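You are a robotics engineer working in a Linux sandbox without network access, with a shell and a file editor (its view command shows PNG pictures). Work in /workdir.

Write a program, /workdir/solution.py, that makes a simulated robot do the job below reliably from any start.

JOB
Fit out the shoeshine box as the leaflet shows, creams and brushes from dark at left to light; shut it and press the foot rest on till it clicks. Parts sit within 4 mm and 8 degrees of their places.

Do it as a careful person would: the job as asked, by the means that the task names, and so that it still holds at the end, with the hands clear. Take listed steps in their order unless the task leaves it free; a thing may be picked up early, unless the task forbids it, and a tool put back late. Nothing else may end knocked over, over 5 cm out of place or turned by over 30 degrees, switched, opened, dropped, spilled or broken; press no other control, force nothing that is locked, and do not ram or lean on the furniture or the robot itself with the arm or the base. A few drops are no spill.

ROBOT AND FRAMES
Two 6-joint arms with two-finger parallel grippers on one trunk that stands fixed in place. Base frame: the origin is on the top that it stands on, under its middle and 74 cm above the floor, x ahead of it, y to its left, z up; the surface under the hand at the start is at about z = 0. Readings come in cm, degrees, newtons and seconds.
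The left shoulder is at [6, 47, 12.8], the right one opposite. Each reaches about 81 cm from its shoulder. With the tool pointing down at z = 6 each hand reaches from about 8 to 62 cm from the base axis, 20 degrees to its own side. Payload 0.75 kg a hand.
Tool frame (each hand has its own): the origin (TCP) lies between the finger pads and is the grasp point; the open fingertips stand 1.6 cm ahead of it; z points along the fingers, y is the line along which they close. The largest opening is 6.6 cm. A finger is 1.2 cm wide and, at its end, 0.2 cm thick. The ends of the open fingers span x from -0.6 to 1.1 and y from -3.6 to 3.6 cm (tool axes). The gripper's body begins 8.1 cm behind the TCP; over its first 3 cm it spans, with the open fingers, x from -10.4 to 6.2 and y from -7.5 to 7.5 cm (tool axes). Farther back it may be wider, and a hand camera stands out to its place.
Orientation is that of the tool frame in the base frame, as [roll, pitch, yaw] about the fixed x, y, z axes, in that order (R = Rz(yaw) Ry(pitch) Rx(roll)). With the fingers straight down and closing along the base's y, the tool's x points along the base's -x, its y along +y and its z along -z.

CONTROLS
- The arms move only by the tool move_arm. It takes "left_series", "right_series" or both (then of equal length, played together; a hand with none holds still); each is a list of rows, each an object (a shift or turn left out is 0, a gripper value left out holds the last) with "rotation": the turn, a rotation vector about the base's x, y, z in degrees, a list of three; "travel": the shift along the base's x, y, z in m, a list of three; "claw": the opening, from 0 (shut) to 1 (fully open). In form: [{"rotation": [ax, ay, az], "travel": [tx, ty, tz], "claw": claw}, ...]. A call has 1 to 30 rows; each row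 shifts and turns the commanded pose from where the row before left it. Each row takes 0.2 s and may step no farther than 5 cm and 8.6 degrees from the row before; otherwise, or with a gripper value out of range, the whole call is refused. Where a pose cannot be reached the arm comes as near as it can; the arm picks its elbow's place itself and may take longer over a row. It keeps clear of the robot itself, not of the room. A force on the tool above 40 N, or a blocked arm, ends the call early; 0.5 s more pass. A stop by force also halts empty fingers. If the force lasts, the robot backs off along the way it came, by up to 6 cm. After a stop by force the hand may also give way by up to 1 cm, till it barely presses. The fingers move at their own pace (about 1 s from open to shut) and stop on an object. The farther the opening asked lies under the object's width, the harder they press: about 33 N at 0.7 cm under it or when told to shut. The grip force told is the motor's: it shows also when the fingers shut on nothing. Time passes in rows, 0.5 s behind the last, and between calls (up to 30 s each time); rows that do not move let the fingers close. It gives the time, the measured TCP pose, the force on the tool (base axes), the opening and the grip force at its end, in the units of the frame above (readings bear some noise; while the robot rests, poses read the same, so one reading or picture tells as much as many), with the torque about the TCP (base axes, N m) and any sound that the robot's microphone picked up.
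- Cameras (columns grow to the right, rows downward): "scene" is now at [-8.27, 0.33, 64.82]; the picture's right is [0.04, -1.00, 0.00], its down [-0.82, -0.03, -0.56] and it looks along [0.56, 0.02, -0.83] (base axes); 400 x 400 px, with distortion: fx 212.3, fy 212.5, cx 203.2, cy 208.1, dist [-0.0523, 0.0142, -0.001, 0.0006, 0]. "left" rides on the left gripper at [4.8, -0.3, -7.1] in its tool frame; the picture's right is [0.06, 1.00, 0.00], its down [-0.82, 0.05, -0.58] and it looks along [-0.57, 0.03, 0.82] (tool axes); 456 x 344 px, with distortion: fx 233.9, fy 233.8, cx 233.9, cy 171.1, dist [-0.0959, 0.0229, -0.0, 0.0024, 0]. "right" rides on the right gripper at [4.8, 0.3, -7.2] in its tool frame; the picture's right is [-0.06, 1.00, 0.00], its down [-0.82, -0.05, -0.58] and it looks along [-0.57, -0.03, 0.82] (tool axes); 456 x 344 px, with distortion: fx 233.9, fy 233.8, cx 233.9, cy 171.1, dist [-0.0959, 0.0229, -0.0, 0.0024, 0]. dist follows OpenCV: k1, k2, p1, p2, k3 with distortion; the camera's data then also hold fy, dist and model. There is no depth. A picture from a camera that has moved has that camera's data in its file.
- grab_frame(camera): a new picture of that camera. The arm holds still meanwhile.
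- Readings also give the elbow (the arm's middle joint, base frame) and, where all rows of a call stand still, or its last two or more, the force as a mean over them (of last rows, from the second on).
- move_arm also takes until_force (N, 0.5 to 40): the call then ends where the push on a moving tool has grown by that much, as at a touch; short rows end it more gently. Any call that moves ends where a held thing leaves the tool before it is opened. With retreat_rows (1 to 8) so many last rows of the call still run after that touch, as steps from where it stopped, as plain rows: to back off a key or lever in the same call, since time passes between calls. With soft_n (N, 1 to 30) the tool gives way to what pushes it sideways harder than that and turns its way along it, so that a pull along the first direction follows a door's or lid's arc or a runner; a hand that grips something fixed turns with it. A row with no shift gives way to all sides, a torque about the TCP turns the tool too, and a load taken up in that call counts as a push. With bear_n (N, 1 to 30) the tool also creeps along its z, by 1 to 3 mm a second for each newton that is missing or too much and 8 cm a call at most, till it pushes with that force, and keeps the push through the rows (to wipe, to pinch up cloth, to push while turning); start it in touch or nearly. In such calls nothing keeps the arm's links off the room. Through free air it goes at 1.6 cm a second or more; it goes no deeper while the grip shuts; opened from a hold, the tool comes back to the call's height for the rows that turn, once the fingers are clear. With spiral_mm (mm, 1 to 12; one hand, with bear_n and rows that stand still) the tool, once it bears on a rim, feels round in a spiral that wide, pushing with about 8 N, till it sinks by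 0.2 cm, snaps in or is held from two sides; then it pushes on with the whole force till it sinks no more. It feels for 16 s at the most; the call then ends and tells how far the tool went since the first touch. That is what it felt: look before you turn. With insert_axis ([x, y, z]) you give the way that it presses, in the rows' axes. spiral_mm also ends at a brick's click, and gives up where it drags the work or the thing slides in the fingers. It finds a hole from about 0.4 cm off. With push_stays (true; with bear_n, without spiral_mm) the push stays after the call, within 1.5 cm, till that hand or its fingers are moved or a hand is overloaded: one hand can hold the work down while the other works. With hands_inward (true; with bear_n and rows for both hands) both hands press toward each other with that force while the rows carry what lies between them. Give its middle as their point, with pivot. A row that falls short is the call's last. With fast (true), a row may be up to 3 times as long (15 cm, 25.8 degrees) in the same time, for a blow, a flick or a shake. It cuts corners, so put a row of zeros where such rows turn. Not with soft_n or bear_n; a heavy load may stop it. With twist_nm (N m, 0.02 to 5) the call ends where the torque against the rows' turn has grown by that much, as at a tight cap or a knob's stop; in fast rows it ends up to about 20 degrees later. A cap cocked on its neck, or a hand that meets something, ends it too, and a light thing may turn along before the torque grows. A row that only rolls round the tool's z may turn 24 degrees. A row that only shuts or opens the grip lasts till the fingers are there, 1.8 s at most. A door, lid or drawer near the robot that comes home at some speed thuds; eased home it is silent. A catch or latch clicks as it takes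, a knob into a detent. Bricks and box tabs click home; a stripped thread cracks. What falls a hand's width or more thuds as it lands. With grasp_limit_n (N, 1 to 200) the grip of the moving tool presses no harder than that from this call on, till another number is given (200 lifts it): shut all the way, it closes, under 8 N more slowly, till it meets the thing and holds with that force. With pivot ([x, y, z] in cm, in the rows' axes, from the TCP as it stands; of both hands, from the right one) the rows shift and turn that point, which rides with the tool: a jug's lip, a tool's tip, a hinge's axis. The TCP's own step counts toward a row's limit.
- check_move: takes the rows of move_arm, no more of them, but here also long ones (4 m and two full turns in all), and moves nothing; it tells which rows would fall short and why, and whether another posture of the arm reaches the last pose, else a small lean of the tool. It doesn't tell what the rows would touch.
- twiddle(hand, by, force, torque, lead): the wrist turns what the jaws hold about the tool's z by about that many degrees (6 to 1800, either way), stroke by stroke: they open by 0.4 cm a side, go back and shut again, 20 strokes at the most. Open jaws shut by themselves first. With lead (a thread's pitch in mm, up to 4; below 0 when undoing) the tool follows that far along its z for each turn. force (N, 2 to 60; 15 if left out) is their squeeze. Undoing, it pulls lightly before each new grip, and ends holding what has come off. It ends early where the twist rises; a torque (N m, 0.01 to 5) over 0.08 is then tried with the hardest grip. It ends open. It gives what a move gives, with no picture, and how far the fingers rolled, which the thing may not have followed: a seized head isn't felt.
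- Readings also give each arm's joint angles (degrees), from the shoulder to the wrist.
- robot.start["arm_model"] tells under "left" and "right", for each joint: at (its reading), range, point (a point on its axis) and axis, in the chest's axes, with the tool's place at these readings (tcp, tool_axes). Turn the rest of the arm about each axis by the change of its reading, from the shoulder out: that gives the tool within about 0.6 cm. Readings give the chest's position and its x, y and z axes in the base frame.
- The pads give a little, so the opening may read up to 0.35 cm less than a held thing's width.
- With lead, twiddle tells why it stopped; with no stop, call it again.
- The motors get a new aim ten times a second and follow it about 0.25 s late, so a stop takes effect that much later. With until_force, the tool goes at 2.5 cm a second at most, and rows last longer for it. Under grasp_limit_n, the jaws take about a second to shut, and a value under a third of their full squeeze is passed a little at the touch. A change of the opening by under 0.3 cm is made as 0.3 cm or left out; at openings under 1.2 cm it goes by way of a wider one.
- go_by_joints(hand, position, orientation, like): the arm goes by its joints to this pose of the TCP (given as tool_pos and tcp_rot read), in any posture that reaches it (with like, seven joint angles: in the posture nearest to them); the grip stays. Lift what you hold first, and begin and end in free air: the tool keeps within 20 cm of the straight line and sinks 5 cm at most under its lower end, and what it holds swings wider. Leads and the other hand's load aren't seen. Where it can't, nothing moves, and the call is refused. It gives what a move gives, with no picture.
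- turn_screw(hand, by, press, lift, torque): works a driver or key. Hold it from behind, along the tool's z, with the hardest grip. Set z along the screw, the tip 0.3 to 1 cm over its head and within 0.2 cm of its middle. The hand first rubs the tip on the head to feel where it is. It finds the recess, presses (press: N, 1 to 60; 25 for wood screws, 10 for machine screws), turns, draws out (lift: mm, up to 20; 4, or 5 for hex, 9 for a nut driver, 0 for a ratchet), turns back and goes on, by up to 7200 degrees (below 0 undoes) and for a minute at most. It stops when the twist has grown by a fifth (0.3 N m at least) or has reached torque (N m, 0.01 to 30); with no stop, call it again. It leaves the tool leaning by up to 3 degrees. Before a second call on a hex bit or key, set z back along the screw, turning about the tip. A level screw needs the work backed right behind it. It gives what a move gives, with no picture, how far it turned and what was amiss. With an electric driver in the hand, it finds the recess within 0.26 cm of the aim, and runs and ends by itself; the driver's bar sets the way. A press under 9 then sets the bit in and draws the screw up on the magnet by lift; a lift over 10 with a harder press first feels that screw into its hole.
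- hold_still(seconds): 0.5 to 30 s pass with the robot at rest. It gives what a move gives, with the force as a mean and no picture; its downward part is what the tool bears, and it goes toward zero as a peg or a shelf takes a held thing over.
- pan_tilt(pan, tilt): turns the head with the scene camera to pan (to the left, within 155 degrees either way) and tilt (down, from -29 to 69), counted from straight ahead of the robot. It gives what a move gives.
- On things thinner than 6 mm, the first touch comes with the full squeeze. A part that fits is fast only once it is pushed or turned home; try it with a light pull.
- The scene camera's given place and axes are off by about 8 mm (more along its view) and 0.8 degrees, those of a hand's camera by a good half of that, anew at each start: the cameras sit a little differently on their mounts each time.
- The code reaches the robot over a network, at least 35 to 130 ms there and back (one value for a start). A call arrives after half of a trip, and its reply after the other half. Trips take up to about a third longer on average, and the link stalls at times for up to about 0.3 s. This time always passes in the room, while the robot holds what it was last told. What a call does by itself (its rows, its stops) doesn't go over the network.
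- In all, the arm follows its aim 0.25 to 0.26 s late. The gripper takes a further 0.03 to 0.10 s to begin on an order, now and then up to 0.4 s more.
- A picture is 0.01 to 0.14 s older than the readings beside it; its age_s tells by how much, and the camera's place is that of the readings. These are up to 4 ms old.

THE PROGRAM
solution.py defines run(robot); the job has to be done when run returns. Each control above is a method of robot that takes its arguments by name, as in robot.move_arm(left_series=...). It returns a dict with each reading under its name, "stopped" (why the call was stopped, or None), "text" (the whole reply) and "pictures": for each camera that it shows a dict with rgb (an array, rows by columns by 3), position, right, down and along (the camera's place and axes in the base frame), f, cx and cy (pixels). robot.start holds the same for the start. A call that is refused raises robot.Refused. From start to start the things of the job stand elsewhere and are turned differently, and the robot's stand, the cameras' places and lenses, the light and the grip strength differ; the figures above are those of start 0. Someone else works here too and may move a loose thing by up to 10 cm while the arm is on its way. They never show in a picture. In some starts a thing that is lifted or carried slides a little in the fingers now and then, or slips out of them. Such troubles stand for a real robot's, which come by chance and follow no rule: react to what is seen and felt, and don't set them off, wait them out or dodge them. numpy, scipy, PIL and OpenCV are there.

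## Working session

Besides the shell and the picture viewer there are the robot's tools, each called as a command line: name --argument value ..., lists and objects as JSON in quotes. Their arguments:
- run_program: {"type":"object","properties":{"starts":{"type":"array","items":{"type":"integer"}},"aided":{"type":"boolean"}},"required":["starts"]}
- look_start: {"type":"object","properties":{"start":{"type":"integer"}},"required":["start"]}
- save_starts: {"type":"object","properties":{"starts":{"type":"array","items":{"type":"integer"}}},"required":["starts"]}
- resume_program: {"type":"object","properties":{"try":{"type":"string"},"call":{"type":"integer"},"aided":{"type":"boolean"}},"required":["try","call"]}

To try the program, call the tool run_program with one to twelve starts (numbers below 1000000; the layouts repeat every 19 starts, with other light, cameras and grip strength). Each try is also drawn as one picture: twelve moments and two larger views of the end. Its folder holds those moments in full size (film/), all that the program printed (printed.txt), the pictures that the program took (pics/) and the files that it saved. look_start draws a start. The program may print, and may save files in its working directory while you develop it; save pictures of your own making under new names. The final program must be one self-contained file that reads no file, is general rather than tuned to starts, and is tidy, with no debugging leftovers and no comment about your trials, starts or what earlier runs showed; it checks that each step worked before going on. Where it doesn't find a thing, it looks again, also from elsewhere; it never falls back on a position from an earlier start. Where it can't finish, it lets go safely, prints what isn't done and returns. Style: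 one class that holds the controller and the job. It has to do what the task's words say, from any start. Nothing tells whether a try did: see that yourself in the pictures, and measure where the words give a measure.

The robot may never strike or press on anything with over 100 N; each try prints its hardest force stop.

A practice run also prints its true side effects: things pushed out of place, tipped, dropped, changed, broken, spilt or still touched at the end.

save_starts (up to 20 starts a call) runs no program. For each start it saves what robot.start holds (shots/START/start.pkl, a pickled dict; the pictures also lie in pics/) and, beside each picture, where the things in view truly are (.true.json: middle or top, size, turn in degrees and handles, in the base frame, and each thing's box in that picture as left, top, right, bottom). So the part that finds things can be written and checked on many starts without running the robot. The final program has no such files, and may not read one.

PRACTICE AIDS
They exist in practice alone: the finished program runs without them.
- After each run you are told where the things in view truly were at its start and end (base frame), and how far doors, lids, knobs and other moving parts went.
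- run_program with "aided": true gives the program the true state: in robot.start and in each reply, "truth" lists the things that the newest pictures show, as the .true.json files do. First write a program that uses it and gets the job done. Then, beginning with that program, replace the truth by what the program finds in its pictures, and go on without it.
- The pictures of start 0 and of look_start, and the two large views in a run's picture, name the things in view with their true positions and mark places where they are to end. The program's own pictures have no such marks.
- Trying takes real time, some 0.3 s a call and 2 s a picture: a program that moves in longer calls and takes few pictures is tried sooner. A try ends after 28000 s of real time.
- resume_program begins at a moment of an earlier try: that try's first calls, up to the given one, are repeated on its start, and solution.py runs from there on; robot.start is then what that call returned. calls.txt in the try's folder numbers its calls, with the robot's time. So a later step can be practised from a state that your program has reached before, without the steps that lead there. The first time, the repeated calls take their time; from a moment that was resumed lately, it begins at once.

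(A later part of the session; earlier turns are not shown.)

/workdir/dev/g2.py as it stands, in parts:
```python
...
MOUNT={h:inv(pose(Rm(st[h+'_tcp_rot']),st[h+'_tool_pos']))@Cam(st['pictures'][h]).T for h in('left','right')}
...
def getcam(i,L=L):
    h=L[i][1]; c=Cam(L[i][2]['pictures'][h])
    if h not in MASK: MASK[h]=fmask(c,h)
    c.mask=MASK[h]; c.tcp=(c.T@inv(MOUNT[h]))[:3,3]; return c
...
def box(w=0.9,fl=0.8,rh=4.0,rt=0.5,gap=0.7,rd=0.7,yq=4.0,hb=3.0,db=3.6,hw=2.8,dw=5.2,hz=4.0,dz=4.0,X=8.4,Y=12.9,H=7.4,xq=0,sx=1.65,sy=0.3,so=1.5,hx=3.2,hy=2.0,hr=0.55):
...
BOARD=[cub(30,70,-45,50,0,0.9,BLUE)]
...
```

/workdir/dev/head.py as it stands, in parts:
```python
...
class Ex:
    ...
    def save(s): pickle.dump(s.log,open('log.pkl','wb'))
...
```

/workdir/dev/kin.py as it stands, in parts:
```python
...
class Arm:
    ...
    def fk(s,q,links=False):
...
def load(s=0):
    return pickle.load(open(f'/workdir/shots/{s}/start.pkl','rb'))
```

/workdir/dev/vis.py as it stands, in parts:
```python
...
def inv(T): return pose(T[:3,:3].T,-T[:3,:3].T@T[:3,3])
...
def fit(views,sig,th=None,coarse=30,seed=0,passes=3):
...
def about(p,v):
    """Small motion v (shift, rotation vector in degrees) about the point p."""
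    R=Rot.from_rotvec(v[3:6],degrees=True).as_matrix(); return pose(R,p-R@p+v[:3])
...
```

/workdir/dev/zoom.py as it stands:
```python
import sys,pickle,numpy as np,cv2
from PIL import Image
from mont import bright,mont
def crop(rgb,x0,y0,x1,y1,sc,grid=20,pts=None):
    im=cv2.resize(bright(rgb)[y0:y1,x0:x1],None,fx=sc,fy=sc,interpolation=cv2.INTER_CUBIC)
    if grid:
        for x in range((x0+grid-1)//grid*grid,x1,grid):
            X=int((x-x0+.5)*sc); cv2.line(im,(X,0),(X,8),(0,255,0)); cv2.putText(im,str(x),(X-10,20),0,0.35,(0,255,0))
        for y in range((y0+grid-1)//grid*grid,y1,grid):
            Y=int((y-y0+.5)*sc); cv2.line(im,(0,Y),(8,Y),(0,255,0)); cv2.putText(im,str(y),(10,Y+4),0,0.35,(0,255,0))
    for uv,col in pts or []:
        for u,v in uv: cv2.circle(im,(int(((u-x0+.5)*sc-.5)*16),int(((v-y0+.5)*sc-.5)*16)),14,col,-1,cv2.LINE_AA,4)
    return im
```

View /workdir/pics/m1.png

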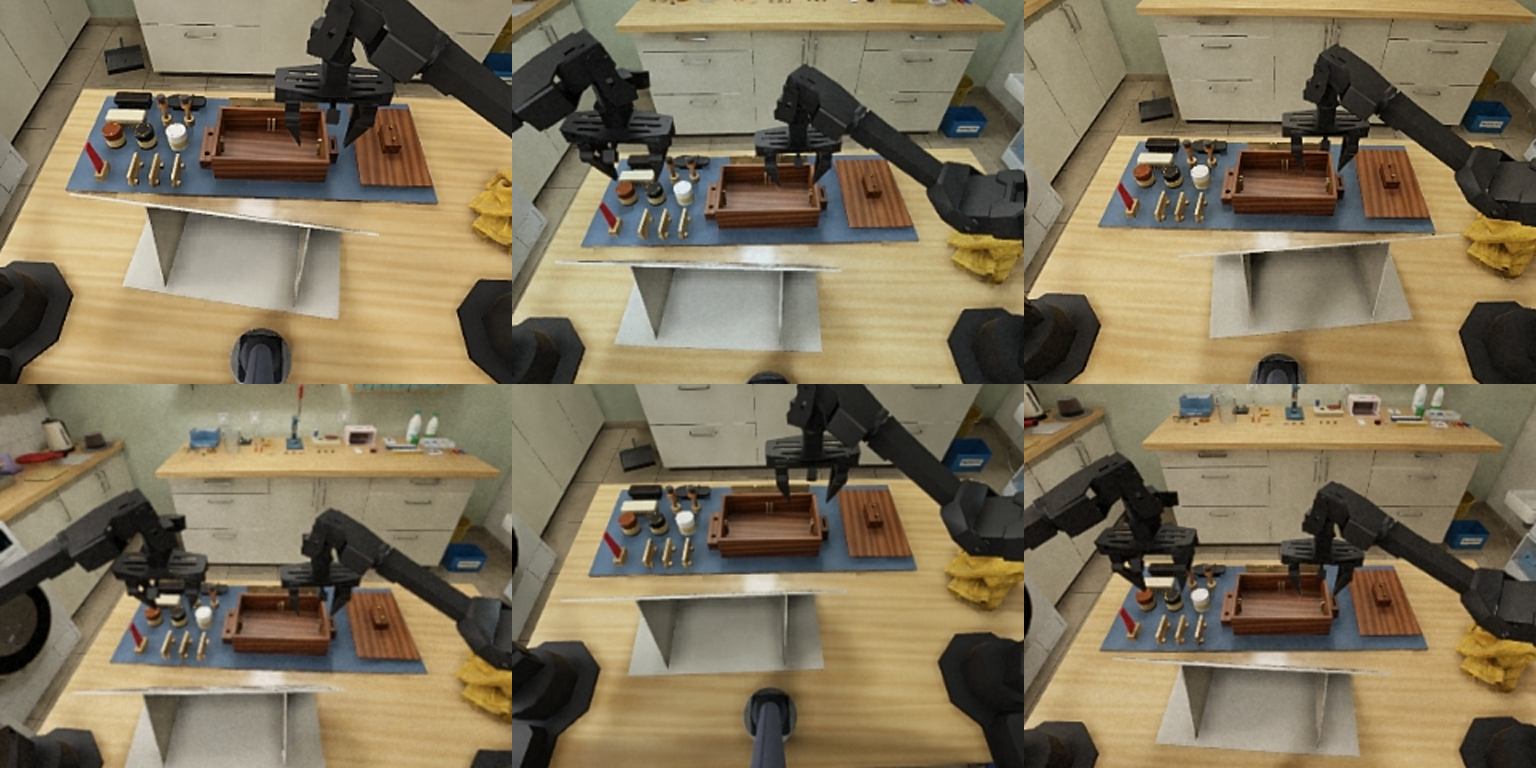

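```bash
cd /workdir/dev; python3 - <<'E'
from kin import *
np.set_printoptions(precision=3,suppress=True,linewidth=200)
for s in (0,7):
  st=load(s)
  for h in('left','right'):
    m=st['arm_model'][h]; print(s,h,{k:np.array(v).tolist() for k,v in m.items()} if s==0 else '')
    a=Arm(st,h); p,R,pts=a.fk(np.array([0,0,0,90,0,0,0.]),True); print(p,R.round(3).tolist(),np.array(pts).round(2).tolist())
print([k for k in st]); print({k:(v if k!='rgb' else v.shape) for k,v in st['pictures']['left'].items()})
E
cat j1.py; tail -40 ../runs/007_start0/solution.py; cat ../runs/007_start0/printed.txt | tail -60
```

```text
0 left {'at': [-51.12, 2.77, 0.0, 78.02, -0.11, 100.84, -50.93], 'range': [[-175.0, 175.0], [-104.0, 70.0], [0.0, 0.0], [2.0, 178.0], [-175.0, 175.0], [-105.0, 126.0], [-175.0, 175.0]], 'point': [[6.0, 47.0, -4.8], [6.0, 47.0, 0.0], [6.0, 47.0, 0.0], [10.64, 52.76, 29.68], [23.04, 68.13, 32.88], [29.23, 75.81, 34.48], [29.03, 75.59, 24.01]], 'axis': [[0.0, 0.0, -1.0], [-0.7784, 0.6277, 0.0], [0.0, 0.0, 0.0], [-0.7784, 0.6277, 0.0], [-0.6196, -0.7684, -0.1601], [-0.7786, 0.6275, 0.0019], [0.0192, 0.0209, 0.9996]], 'slides': [False, False, False, False, False, False, False], 'tcp': [28.86, 75.39, 14.52], 'tool_axes': [[-0.9998, -0.0042, 0.0185], [-0.0046, 0.9998, -0.0208], [-0.0184, -0.0209, -0.9996]]}
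[61.93  46.984 42.836] [[0.0, 0.0, 1.0], [-0.0, 1.0, -0.0], [-1.0, -0.0, 0.0]] [[6.01, 46.99, 8.02], [6.01, 46.99, 12.82], [6.01, 46.99, 12.82], [11.96, 46.99, 42.82], [31.97, 46.99, 42.82], [41.96, 46.99, 42.82], [52.44, 46.99, 42.82]]
0 right {'at': [60.73, 20.97, 0.0, 50.98, 0.14, 109.26, 60.31], 'range': [[-175.0, 175.0], [-104.0, 70.0], [0.0, 0.0], [2.0, 178.0], [-175.0, 175.0], [-105.0, 126.0], [-175.0, 175.0]], 'point': [[6.0, -47.0, -4.8], [6.0, -47.0, 0.0], [6.0, -47.0, 0.0], [13.97, -32.79, 25.89], [23.27, -16.2, 32.08], [27.91, -7.9, 35.18], [27.78, -8.08, 24.71]], 'axis': [[0.0, 0.0, 1.0], [-0.8723, 0.489, 0.0], [0.0, 0.0, 0.0], [-0.8723, 0.489, 0.0], [0.4649, 0.8294, 0.3099], [-0.8727, 0.4883, 0.0024], [-0.0124, -0.0172, -0.9998]], 'slides': [False, False, False, False, False, False, False], 'tcp': [27.67, -8.25, 15.21], 'tool_axes': [[-0.9999, -0.0073, 0.0117], [-0.0075, 0.9998, -0.0171], [-0.0116, -0.0172, -0.9998]]}
[ 61.935 -47.012  42.828] [[0.0, 0.0, 1.0], [0.001, 1.0, -0.0], [-1.0, 0.001, 0.0]] [[6.01, -47.01, 8.02], [6.01, -47.01, 12.82], [6.01, -47.01, 12.82], [11.96, -47.01, 42.83], [31.96, -47.02, 42.82], [41.96, -47.0, 42.82], [52.43, -47.01, 42.82]]
7 left 
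[61.923 47.014 42.831] [[0.001, 0.001, 1.0], [-0.0, 1.0, -0.001], [-1.0, -0.0, 0.001]] [[5.99, 47.02, 8.02], [5.99, 47.02, 12.82], [5.99, 47.02, 12.82], [11.94, 47.02, 42.82], [31.95, 47.02, 42.82], [41.95, 47.01, 42.83], [52.43, 47.02, 42.83]]
7 right 
[ 61.92  -46.983  42.827] [[-0.0, 0.0, 1.0], [0.002, 1.0, -0.0], [-1.0, 0.002, -0.0]] [[5.99, -46.98, 8.02], [5.99, -46.98, 12.82], [5.99, -46.98, 12.82], [11.94, -46.98, 42.82], [31.94, -46.98, 42.82], [41.95, -46.99, 42.82], [52.42, -46.98, 42.82]]
['stopped', 'text', 'clock', 'left_tool_pos', 'left_tcp_rot', 'left_wrist_force', 'left_ft_torque', 'left_gripper_width', 'left_gripper_force', 'left_joint angles', 'left_elbow', 'right_tool_pos', 'right_tcp_rot', 'right_wrist_force', 'right_ft_torque', 'right_gripper_width', 'right_gripper_force', 'right_joint angles', 'right_elbow', 'chest position', 'chest axes', 'head pan, tilt', 'pictures', 'arm_model']
{'position': array([30.29, 22.54, 30.96]), 'right': array([-0.058,  0.998,  0.011]), 'down': array([0.826, 0.041, 0.562]), 'along': array([ 0.56 ,  0.042, -0.827]), 'f': 233.9, 'cx': 233.9, 'cy': 171.1, 'fy': 233.8, 'dist': array([-0.096,  0.023, -0.   ,  0.002,  0.   ]), 'model': 'radial', 'age_s': 0.028, 'rgb': (344, 456, 3)}
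import pickle,numpy as np
np.set_printoptions(precision=1,suppress=True,linewidth=200)
L=pickle.load(open('../runs/007_start0/log.pkl','rb'))
S=[(t[1],r) for t,c,r in L if t and t[0]=='step']
Q={'left':np.array([30,35,0,50,10,80,-40.]),'right':np.array([30,35,0,50,20,70,30.])}
for d,r in S:
    print('%5.1f'%d,r['clock'],*[' '.join('%5.1f'%v for v in ((np.array(r[h+'_joint angles'])-Q[h])*[1,1,1,-1,1,1,1])[[0,1,3,4,5,6]])+'  |' for h in Q],r['right_wrist_force'])
        while True:
            P=[s.A[h].fk(q0+(q-q0)*t) for t in np.linspace(0,1,n+1)]
            if all(np.linalg.norm(a[0]-b[0])<4 and Rot.from_matrix(a[1]@b[1].T).magnitude()<np.radians(8) for a,b in zip(P,P[1:])): break
            n+=1
        s.rows(h,P[1:]+[P[-1]]*2)
    def pic(s,c,tag=''):
        r=s.robot.grab_frame(camera=c); s.log.append((tag,c,r)); return r
    def save(s): pickle.dump(s.log,open('log.pkl','wb'))
    def claw(s,h,v):
        s.r=s.robot.move_arm(**{h+'_series':[{'claw':v}]*2}); print(h,'claw',v,s.r[h+'_gripper_width'],s.r[h+'_gripper_force'])
def run(robot):
    e=Ex(robot)
    q=[ 42.33,20.9,0,77.88,13.37,47.06,120.52]
    e.jmove('right',[35,15,0,70,0,90,60])
    e.jmove('right',q)
    e.jmove('left',[20,20,0,60,20,90,-60])
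    e.jmove('left',[ 29.01,37.79,0,30,44.01,86.26,-115.81])
    for r in (120,75,30,-15,-60):
        q[6]=r; e.jmove('right',q); e.pic('left',('roll',r))
    for v in (0.75,0.5,0.25,0.1,0):
        e.claw('right',v); e.pic('right',('claw',v))
    for r in (-60,-15,30):
        q[6]=r; e.jmove('right',q); e.pic('left',('roll',r))
    e.pic('scene')
    e.claw('right',1)
    e.jmove('left',[25,20,0,60,10,80,-60])
    for v in (0.5,0.1,0,1):
        e.claw('left',v); e.pic('left',('claw',v))
    Q={'left':np.array([30,35,0,50,10,80,-40.]),'right':np.array([30,35,0,50,20,70,30.])}
    for h in Q: e.jmove(h,Q[h])
    seq=list(np.arange(0,3.1,.5))+list(np.arange(2.5,-3.1,-.5))+list(np.arange(-2.5,1.1,.5))+[1,1,-1,-1,1,0.8,1.1,1.2,1.3,1.4]
    for d in seq:
        rows={}
        for h in Q:
            qq=Q[h]+d*np.array([1,1,0,-1,1,1,1]); pp,RR=e.A[h].fk(qq); p,R=e.cmd[h]
            rows[h+'_series']=[{'travel':((pp-p)/100).tolist(),'rotation':Rot.from_matrix(RR@R.T).as_rotvec(degrees=True).tolist()}]; e.cmd[h]=(pp,RR)
        r=robot.move_arm(**rows); e.log.append((('step',d),None,r))
    for k in range(3):
        r=robot.hold_still(seconds=3); e.log.append((('step',d),None,r))
    e.save()
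right t 2.2 err [ 0.05  0.13 -0.66] [-0.12  0.5   0.04] [35.0, 15.5, 0.0, 70.4, 0.2, 89.5, 60.0] [4.6, 3.8, 1.8]
right t 5.2 err [ 0.08 -0.62  0.24] [-1.33 -0.64 -0.7 ] [42.4, 20.2, 0.0, 78.1, 11.1, 47.6, 122.1] [0.8, 0.6, 2.2]
left t 9.7 err [-0.15  0.43 -0.51] [-0.03  0.54  0.73] [19.6, 19.4, 0.0, 61.9, 20.1, 89.2, -60.0] [-5.0, 1.6, -2.6]
left t 12.7 err [ 0.56  0.15 -0.81] [-0.21  1.37  0.42] [28.4, 39.0, 0.0, 29.4, 44.8, 86.4, -115.4] [2.8, -0.8, 2.9]
right t 14.1 err [-0.01 -0.5  -0.04] [-1.2  -0.21 -1.03] [42.5, 20.4, 0.0, 78.3, 11.3, 47.4, 121.9] [-1.7, -0.6, 1.5]
right t 16.4 err [-0.1  -0.25 -0.19] [-0.31 -0.17 -0.62] [42.5, 20.4, 0.0, 78.9, 12.5, 46.5, 76.0] [-0.5, 0.0, 0.2]
right t 18.8 err [-0.38 -0.08 -0.34] [0.11 0.35 0.19] [42.4, 20.4, 0.0, 79.2, 14.0, 46.5, 29.5] [-1.5, -0.4, 0.2]
right t 21.1 err [-0.68 -0.08 -0.3 ] [0.01 1.61 0.87] [42.2, 20.6, 0.0, 78.6, 15.1, 48.0, -16.2] [-3.2, -2.4, -0.9]
right t 23.4 err [-0.64 -0.14 -0.29] [-0.72  2.18  1.05] [42.2, 21.1, 0.0, 77.5, 14.7, 49.6, -60.9] [-3.6, -3.0, -0.7]
right claw 0.75 4.99 0.0
right claw 0.5 3.31 0.0
right claw 0.25 1.71 0.1
right claw 0.1 0.61 0.2
right claw 0 0.0 25.5
right t 31.6 err [-0.45 -0.16 -0.29] [-0.69  2.01  1.05] [42.0, 21.2, 0.0, 77.2, 14.8, 49.6, -61.2] [-2.1, -1.5, -0.2]
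right t 33.9 err [-0.25 -0.   -0.32] [-0.14  0.98  1.37] [42.0, 21.3, 0.0, 77.7, 15.1, 48.2, -17.1] [1.0, 1.1, 0.6]
right t 36.2 err [-0.01 -0.12 -0.68] [-0.08  0.45  0.52] [42.0, 21.2, 0.0, 78.5, 14.4, 46.8, 28.7] [3.3, 2.3, 0.9]
right claw 1 6.61 0.1
left t 41.3 err [ 0.21 -0.5  -1.2 ] [ 0.1   0.86 -0.3 ] [25.3, 21.3, 0.0, 60.1, 10.3, 79.4, -60.1] [5.8, -3.6, 1.7]
left claw 0.5 3.31 0.1
left claw 0.1 0.61 0.1
left claw 0 0.0 25.6
left claw 1 6.61 0.1
left t 49.2 err [-0.51  0.42 -0.25] [ 0.51  0.12 -0.02] [30.0, 33.6, 0.0, 52.6, 9.6, 79.2, -40.2] [-7.0, 3.0, -2.8]
right t 50.9 err [-0.42 -0.26 -0.46] [-0.06  0.14  0.03] [30.0, 33.7, 0.0, 53.0, 20.2, 68.6, 29.4] [-6.0, -3.4, -1.8]
```

```bash
cd /workdir/dev; python3 j1.py; python3 - <<'E'
import pickle,numpy as np
np.set_printoptions(precision=2,suppress=True,linewidth=200)
p,TH=pickle.load(open('g3.pkl','rb'))
L=pickle.load(open('../runs/006_start0/log.pkl','rb'))
for i,t in TH.items(): print(i,L[i][1],t,L[i][2][L[i][1]+'_joint angles'])
print({k:round(v,2) for k,v in p.items()})
print(L[3][2]['pictures']['right']['position'],L[3][2]['pictures']['right']['right'])
E
head -c 1500 ../runs/007_start0/calls.txt; cat ../runs/007_start0/pics/*right.json | head -30
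```

```text
  0.0 51.7   0.0  -1.3  -2.5  -0.4  -0.8  -0.2  |   0.0  -1.1  -2.7   0.3  -1.1  -0.6  | [-5.4, -3.1, -1.8]
  0.5 52.5   0.5  -0.3  -1.6  -0.2  -0.3   0.4  |   0.0  -0.4  -1.9   0.8  -0.7  -0.1  | [-6.2, -4.2, -1.6]
  1.0 53.5   1.0   0.1  -1.3   0.4  -0.2   1.0  |   0.5   0.9   0.2   1.4   1.0   0.6  | [-6.7, -3.4, -1.3]
  1.5 54.5   1.6   0.7  -0.6   1.0   0.5   1.7  |   0.9   1.2   0.4   1.8   1.3   1.3  | [-5.4, -4.5, -0.5]
  2.0 55.4   2.0   1.5   0.3   1.2   1.3   2.3  |   1.5   1.4   0.4   2.4   1.3   1.6  | [-4.4, -2.7, -1.0]
  2.5 56.4   2.4   1.9   0.7   1.9   1.6   2.6  |   2.0   2.2   1.6   2.6   2.4   2.3  | [-5.9, -4.1, -2.3]
  3.0 57.2   3.1   2.3   1.1   2.1   2.2   3.2  |   2.5   2.3   1.7   3.3   2.4   2.4  | [-4.4, -2.3, -1.8]
  2.5 58.0   3.1   2.3   1.2   2.1   1.8   3.0  |   2.5   2.4   1.7   3.3   2.2   2.4  | [1.0, 1.3, 0.6]
  2.0 58.8   2.3   2.4   1.2   1.9   1.6   2.6  |   2.0   2.4   1.5   2.8   1.9   2.1  | [4.5, 2.8, 1.3]
  1.5 59.8   1.8   2.4   0.9   1.4   1.0   1.8  |   1.5   2.4   1.2   2.1   1.5   1.8  | [4.4, 3.2, 0.2]
  1.0 60.6   1.3   2.3   0.8   0.9   0.8   1.7  |   0.9   2.1   0.2   1.8   0.5   1.0  | [6.6, 4.5, 1.5]
  0.5 61.4   0.8   1.5  -0.4   0.3   0.0   0.9  |   0.5   1.5  -0.3   1.3   0.1   0.3  | [6.7, 4.4, 1.2]
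  0.0 62.2   0.4   1.1  -0.9  -0.3  -0.6   0.3  |  -0.1   1.1  -0.8   1.0  -0.4  -0.1  | [6.1, 3.7, 1.3]
 -0.5 63.0   0.0   0.3  -1.6  -0.9  -1.1   0.2  |  -0.6   0.3  -1.9   0.5  -1.1  -0.8  | [7.2, 4.3, 1.8]
 -1.0 64.0  -0.5   0.1  -1.6  -1.5  -1.3  -0.4  |  -1.1   0.0  -1.9  -0.3  -1.5  -1.2  | [5.7, 4.5, 0.7]
 -1.5 64.8  -1.0  -0.2  -1.8  -1.9  -1.7  -1.1  |  -1.7  -0.3  -2.1  -0.3  -1.9  -2.0  | [7.4, 3.5, 1.2]
 -2.0 65.6  -1.5  -1.0  -2.8  -2.4  -2.6  -1.3  |  -2.1  -0.5  -2.2  -1.2  -1.9  -2.0  | [5.6, 2.4, 0.3]
 -2.5 66.4  -2.0  -1.4  -3.0  -2.7  -2.9  -2.0  |  -2.7  -1.2  -2.8  -1.5  -2.6  -2.7  | [6.6, 3.4, 1.3]
 -3.0 67.2  -2.6  -2.1  -4.0  -3.2  -3.9  -2.4  |  -3.0  -1.3  -2.8  -2.0  -2.6  -3.2  | [5.6, 3.5, 0.1]
 -2.5 68.0  -2.6  -2.1  -3.9  -3.2  -3.2  -2.2  |  -3.0  -1.5  -3.2  -1.9  -2.7  -3.2  | [1.8, 1.2, -0.1]
 -2.0 68.8  -1.9  -2.1  -3.7  -2.8  -2.8  -2.1  |  -2.5  -1.6  -3.2  -1.6  -2.6  -2.6  | [-0.5, 0.1, 0.0]
 -1.5 69.7  -1.6  -2.0  -3.1  -1.9  -2.1  -1.5  |  -2.1  -1.6  -3.0  -1.1  -1.9  -2.2  | [-3.5, -1.2, -1.5]
 -1.0 70.5  -1.2  -1.9  -3.0  -1.3  -2.1  -1.0  |  -1.5  -1.6  -2.8  -0.5  -1.9  -1.5  | [-4.8, -2.1, -0.7]
 -0.5 71.3  -0.6  -1.6  -3.0  -1.1  -1.9  -0.8  |  -1.0  -1.1  -2.1  -0.3  -1.1  -1.1  | [-4.5, -2.5, -1.1]
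  0.0 72.1   0.0  -0.6  -1.8  -0.6  -0.8   0.0  |  -0.6  -0.4  -1.5   0.6  -0.4  -0.6  | [-6.0, -3.1, -1.9]
  0.5 73.0   0.4  -0.2  -1.5   0.0  -0.5   0.5  |   0.0   0.0  -1.0   0.6   0.0   0.0  | [-6.0, -4.4, -1.9]
  1.0 73.8   0.8   0.7  -0.2   0.3   0.7   1.1  |   0.4   0.6  -0.5   1.5   0.5   0.4  | [-5.5, -3.2, -1.8]
  1.0 74.6   0.9   0.9  -0.0   0.4   0.9   1.1  |   0.4   0.7  -0.3   1.5   0.7   0.4  | [-3.3, -2.7, 0.2]
  1.0 75.4   0.9   0.9   0.1   0.4   0.9   1.1  |   0.4   0.7  -0.2   1.5   0.7   0.4  | [-2.6, -2.2, -0.7]
 -1.0 76.2  -0.9   0.1  -1.5  -1.1  -1.3  -0.6  |  -0.9   0.6  -1.5  -0.2  -1.5  -1.0  | [6.0, 3.3, 0.1]
 -1.0 77.1  -1.0   0.1  -1.6  -1.1  -1.3  -0.6  |  -1.0   0.6  -1.6  -0.5  -1.5  -1.0  | [4.9, 2.7, 0.6]
  1.0 77.9   0.9   0.4  -0.9   0.5   0.2   0.6  |   0.9   0.6  -0.6   1.3   0.3   0.7  | [-5.0, -3.0, -2.6]
  0.8 78.7   0.9   0.6  -0.5   0.4   0.3   0.8  |   0.9   0.6  -0.5   1.4   0.4   0.8  | [-5.2, -2.8, -2.6]
  1.1 79.6   1.0   0.6  -0.5   0.4   0.3   0.9  |   0.9   0.8  -0.0   1.4   1.0   0.9  | [-5.6, -3.9, -2.0]
  1.2 80.4   1.1   0.7  -0.5   0.4   0.4   1.0  |   0.9   0.8   0.1   1.4   0.9   0.9  | [0.3, -0.2, 0.8]
  1.3 81.2   1.1   0.7  -0.4   0.8   0.2   1.0  |   0.9   0.8   0.1   1.4   0.6   0.9  | [1.2, 0.3, 1.0]
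  1.4 82.1   1.1   1.0  -0.4   1.1   0.6   1.2  |   0.9   0.9   0.1   1.5   1.0   1.3  | [-0.8, -1.6, 0.2]
  1.4 85.7   1.1   1.0  -0.2   1.1   0.7   1.2  |   1.0   0.9   0.1   1.5   1.0   1.3  | [-1.3, 0.3, -0.3]
  1.4 89.3   1.2   1.1  -0.1   1.1   0.7   1.2  |   1.0   1.0   0.1   1.5   1.0   1.3  | [-0.9, -0.2, 0.1]
  1.4 92.9   1.2   1.1  -0.1   1.1   0.7   1.2  |   1.1   1.0   0.1   1.5   1.0   1.3  | [-1.4, -1.1, -0.3]
1 2.2 s move_arm
2 5.2 s move_arm
3 9.7 s move_arm
4 12.7 s move_arm
5 14.1 s move_arm
6 14.2 s grab_frame
7 16.4 s move_arm
8 16.6 s grab_frame
9 18.8 s move_arm
10 18.9 s grab_frame
11 21.1 s move_arm
12 21.2 s grab_frame
13 23.4 s move_arm
14 23.5 s grab_frame
15 24.8 s move_arm
16 24.9 s grab_frame
17 26.1 s move_arm
18 26.2 s grab_frame
19 27.4 s move_arm
20 27.5 s grab_frame
21 28.7 s move_arm
22 28.8 s grab_frame
23 30.0 s move_arm
24 30.1 s grab_frame
25 31.6 s move_arm
26 31.7 s grab_frame
27 33.9 s move_arm
28 34.0 s grab_frame
29 36.2 s move_arm
30 36.4 s grab_frame
31 36.5 s grab_frame
32 38.3 s move_arm
33 41.3 s move_arm
34 42.7 s move_arm
35 42.8 s grab_frame
36 44.3 s move_arm
37 44.4 s grab_frame
38 45.6 s move_arm
39 45.7 s grab_frame
40 47.5 s move_arm
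41 47.6 s grab_frame
42 49.2 s move_arm
43 50.9 s move_arm
44 51.7 s move_arm
45 52.5 s move_arm
46 53.5 s move_arm
47 54.5 s move_arm
48 55.4 s move_arm
49 56.4 s move_arm
50 57.2 s move_arm
51 58.0 s move_arm
52 58.8 s move_arm
53 59.8 s move_arm
54 60.6 s move_arm
55 61.4 s move_arm
56 62.2 s move_arm
57 63.0 s move_arm
58 64.0 s move_arm
59 64.8 s move_arm
60 65.6 s move_arm
61 66.4 s move_arm
62 67.2 s move_arm
63 68.0 s move_arm
64 68.8 s move_arm
65 69.7 s move_arm
66 70.5 s move_arm
67 71.3 s move_arm
68 72.1 s move_arm
69 73.0 s move_arm
70 73.8 s move_arm
71 74.6 s move_arm
72 75.4 s move_arm
73 76.2 s move_arm
74 77.1 s move_arm
75 77.9 s move_arm
76 78.7 s move_arm
77 79.6 s move_arm
78 80.4 s mov{"position": [23.0, -7.93, 35.19], "right": [0.0531, 0.9984, -0.0186], "down": [0.8229, -0.0332, 0.5671], "along": [0.5657, -0.0454, -0.8234], "f": 233.9, "cx": 233.9, "cy": 171.1, "fy": 233.8, "dist": [-0.0959, 0.0229, -0.0, 0.0024, 0], "model": "radial", "age_s": 0.041}{"position": [44.18, -13.91, 21.28], "right": [-0.955, 0.0184, -0.2961], "down": [-0.261, 0.4228, 0.8678], "along": [0.1411, 0.906, -0.399], "f": 233.9, "cx": 233.9, "cy": 171.1, "fy": 233.8, "dist": [-0.0959, 0.0229, -0.0, 0.0024, 0], "model": "radial", "age_s": 0.023}{"position": [44.19, -13.87, 21.28], "right": [-0.9556, 0.0236, -0.2937], "down": [-0.2575, 0.4171, 0.8716], "along": [0.1431, 0.9085, -0.3925], "f": 233.9, "cx": 233.9, "cy": 171.1, "fy": 233.8, "dist": [-0.0959, 0.0229, -0.0, 0.0024, 0], "model": "radial", "age_s": 0.024}{"position": [44.21, -13.88, 21.28], "right": [-0.9554, 0.0231, -0.2944], "down": [-0.2582, 0.4182, 0.8709], "along": [0.1432, 0.9081, -0.3936], "f": 233.9, "cx": 233.9, "cy": 171.1, "fy": 233.8, "dist": [-0.0959, 0.0229, -0.0, 0.0024, 0], "model": "radial", "age_s":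 0.039}{"position": [44.23, -13.89, 21.28], "right": [-0.9551, 0.0224, -0.2954], "down": [-0.2592, 0.4193, 0.8701], "along": [0.1433, 0.9076, -0.3947], "f": 233.9, "cx": 233.9, "cy": 171.1, "fy": 233.8, "dist": [-0.0959, 0.0229, -0.0, 0.0024, 0], "model": "radial", "age_s": 0.02}{"position": [44.24, -13.9, 21.28], "right": [-0.955, 0.022, -0.296], "down": [-0.2598, 0.4202, 0.8695], "along": [0.1435, 0.9072, -0.3956], "f": 233.9, "cx": 233.9, "cy": 171.1, "fy": 233.8, "dist": [-0.0959, 0.0229, -0.0, 0.0024, 0], "model": "radial", "age_s": 0.045}Traceback (most recent call last):
  File "<stdin>", line 5, in <module>
KeyError: 'right_joint angles'
```

```bash
cd /workdir/dev; cat > e1.py <<'E'
from g2 import *
from kin import Arm
p,TH=pickle.load(open('g3.pkl','rb'))
A={h:Arm(st,h) for h in MOUNT}
Qs=[[40.0, 44.2, 0.0, 28.5, 11.7, 103.9, -23.0],[37.7, 52.8, 0.0, 22.9, 15.7, 101.6, -62.3],[32.2, 55.2, 0.0, 21.3, 23.2, 102.9, -124.1],[45.5, 35.1, 0.0, 57.9, 1.6, 71.6, 26.7],[33.0, 34.0, 0.0, 63.8, 14.1, 81.0, -27.5]]
import re
lines=[l for l in open('../runs/006_start0/printed.txt') if ' err ' in l]
Q=[(l.split()[0],eval(re.findall(r'\[[^\]]*\]',l)[2])) for l in lines]
S=box(w=.9,dz=3,dw=5.5,db=3.6,so=1.95,sx=1.6,hx=3.2,hr=.65)
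rows={'left':[],'right':[]}
for i in range(22):
    c=getcam(i); h=L[i][1]
    q=min([q for hh,q in Q if hh==h],key=lambda q:np.linalg.norm(A[h].fk(q)[0]-c.tcp))
    if i in TH: t=TH[i]
    else:
        t,qq,sd,E=fit([(c,lambda th:[(S,inv(about(c.tcp,th)@c.T)@Tb,1),(BOARD,inv(about(c.tcp,th)@c.T),0)])],[.6,.6,.6,2,2,2])
    R=A[h].fk(q)[1]
    print(i,h,t,'tool',R.T@t[:3],R.T@t[3:],q); rows[h].append((q,t))
def jac(h,q):
    q=np.array(q); p,R=A[h].fk(q); J=[]
    for j in(0,1,3,4,5,6):
        d=np.zeros(7); d[j]=.01; pp,RR=A[h].fk(q+d); J.append(np.r_[pp-p,Rot.from_matrix(RR@R.T).as_rotvec(degrees=True)]*100)
    return np.array(J).T,R,p
for h in rows:
  for name in('tool','joint','both','both+base'):
    M=[];y=[]
    for q,t in rows[h]:
        J,R,p=jac(h,q); Tt=np.kron(np.eye(2),R); B=np.eye(6); B[:3,3:]=np.cross(np.eye(3),p-[47,0,0]).T*np.pi/180
        M.append({'tool':Tt,'joint':J,'both':np.c_[J,Tt],'both+base':np.c_[J,Tt,B]}[name]); y.append(t)
    w=np.tile([10,10,10,3,3,3],len(y)); M=np.vstack(M); y=np.concatenate(y)
    x=np.linalg.solve((M.T*w**2)@M+np.eye(M.shape[1])/4,(M.T*w**2)@y); r=(y-M@x).reshape(-1,6)
    print(h,name,x,'res',r.std(0))
E
python3 e1.py
```

```text
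0 right [ 0.18  0.28 -0.4   0.91  0.81 -1.66] tool [-0.27 -0.12  0.42] [-0.88 -0.76  1.7 ] [40.0, 44.2, 0.0, 28.5, 11.7, 103.9, -23.0]
1 right [ 0.04  0.44 -0.3   0.82  0.85 -1.56] tool [-0.33 -0.16  0.39] [-0.22 -1.11  1.59] [37.7, 52.8, 0.0, 22.9, 15.7, 101.6, -62.3]
2 right [-0.2   0.36 -0.17  0.96  1.21 -1.54] tool [-0.23 -0.22  0.31] [ 1.02 -1.06  1.61] [32.2, 55.2, 0.0, 21.3, 23.2, 102.9, -124.1]
3 right [ 0.36  0.05 -0.43  0.88  0.92 -2.07] tool [-0.25 -0.14  0.48] [-0.62  0.27  2.33] [45.5, 35.1, 0.0, 57.9, 1.6, 71.6, 26.7]
4 right [ 0.16  0.24 -0.31  0.82  0.53 -2.22] tool [-0.24 -0.08  0.34] [-0.6  -0.89  2.18] [33.0, 34.0, 0.0, 63.8, 14.1, 81.0, -27.5]
5 right [ 0.47  0.09 -0.36  1.18  1.34 -1.89] tool [-0.35 -0.17  0.45] [-0.84  0.27  2.45] [33.0, 49.5, 0.0, 35.2, 12.0, 73.6, 14.9]
6 right [ 0.27  0.05 -0.43  0.69  0.44 -2.34] tool [-0.21  0.03  0.46] [-0.42  0.36  2.42] [23.9, 10.5, 0.0, 91.6, -1.4, 71.1, 22.6]
7 right [ 0.22  0.3  -0.17  0.6   0.64 -2.04] tool [-0.35  0.    0.21] [-0.82 -1.06  1.76] [0.7, 36.1, 0.0, 64.2, 31.5, 99.5, -32.9]
8 right [ 0.41  0.17 -0.59  0.51  0.2  -2.23] tool [-0.34  0.15  0.64] [-0.22  0.14  2.28] [21.7, 18.0, 0.0, 88.3, -1.7, 66.3, 20.1]
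9 left [ 0.05 -0.21 -0.12  2.03 -1.93 -0.59] tool [-0.18 -0.05  0.16] [-2.65  0.73  0.78] [36.7, 38.4, 0.0, 40.2, 15.3, 98.5, -15.9]
10 left [ 0.02 -0.12 -0.18  1.93 -2.21 -0.74] tool [-0.07  0.06  0.2 ] [-1.53  2.39  1.06] [37.5, 49.0, 0.0, 31.2, 14.6, 95.5, -62.6]
11 left [ 0.1  -0.11 -0.39  1.78 -2.05 -0.69] tool [0.19 0.05 0.36] [0.99 2.44 0.97] [30.0, 50.7, 0.0, 28.7, 26.8, 100.3, -118.0]
12 left [ 0.07 -0.07  0.03  1.99 -1.9  -1.52] tool [-0.08  0.05 -0.03] [-2.28  1.55  1.51] [35.7, 34.7, 0.0, 58.0, 4.4, 87.9, -40.0]
13 left [-0.11 -0.22  0.05  2.27 -2.28 -0.99] tool [-0.23 -0.1  -0.03] [-1.98  1.71  2.12] [35.8, 50.0, 0.0, 31.6, -1.6, 75.9, -53.3]
14 left [-0.04 -0.26  0.17  2.46 -1.83 -1.23] tool [-0.16 -0.19 -0.18] [-2.96  0.38  1.42] [23.8, 48.8, 0.0, 31.3, -3.6, 95.4, -22.7]
15 left [ 0.06 -0.25  0.12  3.   -0.93 -1.04] tool [ 0.1  -0.25 -0.09] [-2.16 -2.38  0.79] [6.9, 47.6, 0.0, 35.4, 9.3, 102.9, 41.9]
16 left [-0.03 -0.27  0.06  2.96 -1.56 -1.25] tool [-0.04 -0.28 -0.03] [-3.13 -0.69  1.57] [21.8, 29.7, 0.0, 60.1, 5.0, 85.1, 8.3]
17 left [-0.14 -0.02 -0.05  2.84 -1.38 -1.98] tool [ 0.13 -0.07  0.05] [-3.02  0.13  2.18] [11.9, 12.9, 0.0, 89.0, 10.1, 76.5, -12.4]
18 left [ 0.05 -0.06 -0.01  2.27 -2.11 -2.23] tool [-0.07 -0.03  0.01] [-2.89 -0.69  2.39] [32.3, 1.2, 0.0, 106.2, 0.5, 69.5, 2.7]
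19 left [-0.45  0.23 -0.4   2.57 -0.55 -1.89] tool [ 0.52 -0.22  0.32] [-0.75  2.77  1.49] [-7.9, 5.7, 0.0, 104.9, 25.7, 84.2, -83.3]
20 left [-0.18 -0.08 -0.05  3.02 -1.66 -2.19] tool [ 0.15 -0.13 -0.01] [-2.4  -0.71  3.23] [13.1, -23.0, 0.0, 132.4, 0.1, 49.7, -5.4]
21 left [-0.19 -0.07 -0.27  3.02 -1.08 -0.68] tool [ 0.09 -0.17  0.27] [-0.63  3.04  1.04] [-4.5, 50.2, 0.0, 34.4, 32.7, 99.0, -89.2]
left tool [ 0.03 -0.1   0.08 -1.95  0.82  1.58] res [0.14 0.14 0.18 0.89 1.18 0.65]
left joint [ 1.15 -0.39  0.49 -2.86 -0.7  -0.33] res [0.11 0.15 0.09 0.21 0.24 0.12]
left both [ 1.06 -0.2   0.45 -2.7  -0.88 -0.23  0.07 -0.15 -0.14 -0.28  0.1   0.23] res [0.1  0.05 0.08 0.16 0.25 0.11]
left both+base [ 0.54 -0.61  0.4  -2.57 -0.46 -0.37  0.06 -0.11 -0.31 -0.17 -0.09  0.37 -0.15 -0.38 -0.71  0.41  0.09 -0.14] res [0.02 0.04 0.04 0.12 0.19 0.09]
right tool [-0.28 -0.08  0.41 -0.4  -0.43  2.03] res [0.06 0.09 0.11 0.5  0.42 0.24]
right joint [-0.27  0.56 -0.16  1.04 -0.57  1.62] res [0.19 0.15 0.11 0.32 0.16 0.14]
right both [-0.4   0.16 -0.18  1.24  0.06  0.79 -0.23 -0.11  0.44  0.36 -0.17  0.79] res [0.05 0.07 0.06 0.19 0.13 0.08]
right both+base [-0.27 -0.12 -0.    1.23  0.14  0.8  -0.22 -0.1   0.44  0.36 -0.23  0.8   0.17 -0.05 -0.17 -0.07  0.08 -0.09] res [0.05 0.07 0.05 0.18 0.14 0.08]
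```

```bash
cd /workdir
python3 - <<'E'
from PIL import Image
im=Image.open('runs/006_start0/film.png'); print(im.size)
w,h=im.size
im.crop((0,int(h*.55),w,h)).save('pics/m1.png')
E
ls pics/l*.png; python3 -c "
from PIL import Image
print(Image.open('/workdir/pics/l1.png').size,Image.open('/workdir/pics/l2.png').size)"; cat dev/rect.py
```

```text
(1280, 1000)
pics/l1.png
pics/l2.png
(1680, 960) (1680, 960)
import pickle,numpy as np,cv2
from PIL import Image
def project(c,P):
    R=np.c_[c['right'],c['down'],c['along']]; X=(P-c['position'])@R
    x=X[...,0]/X[...,2]; y=X[...,1]/X[...,2]; k1,k2,p1,p2,k3=c['dist']; r2=x*x+y*y; f=1+k1*r2+k2*r2*r2
    return np.stack([c['f']*(x*f+2*p1*x*y+p2*(r2+2*x*x))+c['cx'],c['fy']*(y*f+p1*(r2+2*y*y)+2*p2*x*y)+c['cy']],-1)
if __name__=='__main__':
    L=pickle.load(open('../runs/005_start0/log.pkl','rb'))
    c0=np.array([22.5,5.4,13.2]); n=np.array([.885,-.093,.455]); u=np.array([.105,.995,0]); v=np.cross(n,u)
    cen=[(-15,7),(-15,-1.5),(-15,-10),(-5,-10),(-5,-1.5),(-5,7),(15,7),(15,-1.5),(15,-10),(5,-10),(5,-1.5),(5,7)]
    T={}
    for (tag,h,r),(a,b) in zip(L,cen):
        c=r['pictures'][h]
        U,V=np.meshgrid(np.linspace(a-7,a+7,560),np.linspace(b+6,b-6,480))
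        px=project(c,c0+U[...,None]*u+V[...,None]*v).astype(np.float32)
        im=cv2.remap(c['rgb'],px[...,0],px[...,1],cv2.INTER_CUBIC)
        T[a,b]=(255*np.clip(im/np.percentile(im,95),0,1)**0.7).astype(np.uint8)
    Image.fromarray(np.vstack([np.hstack([T[-15,7],T[-5,7],T[5,7]]),np.hstack([T[15,7],T[-15,-1.5],T[-5,-1.5]])])).save('../pics/l1.png')
    Image.fromarray(np.vstack([np.hstack([T[5,-1.5],T[15,-1.5],T[-15,-10]]),np.hstack([T[-5,-10],T[5,-10],T[15,-10]])])).save('../pics/l2.png')
```

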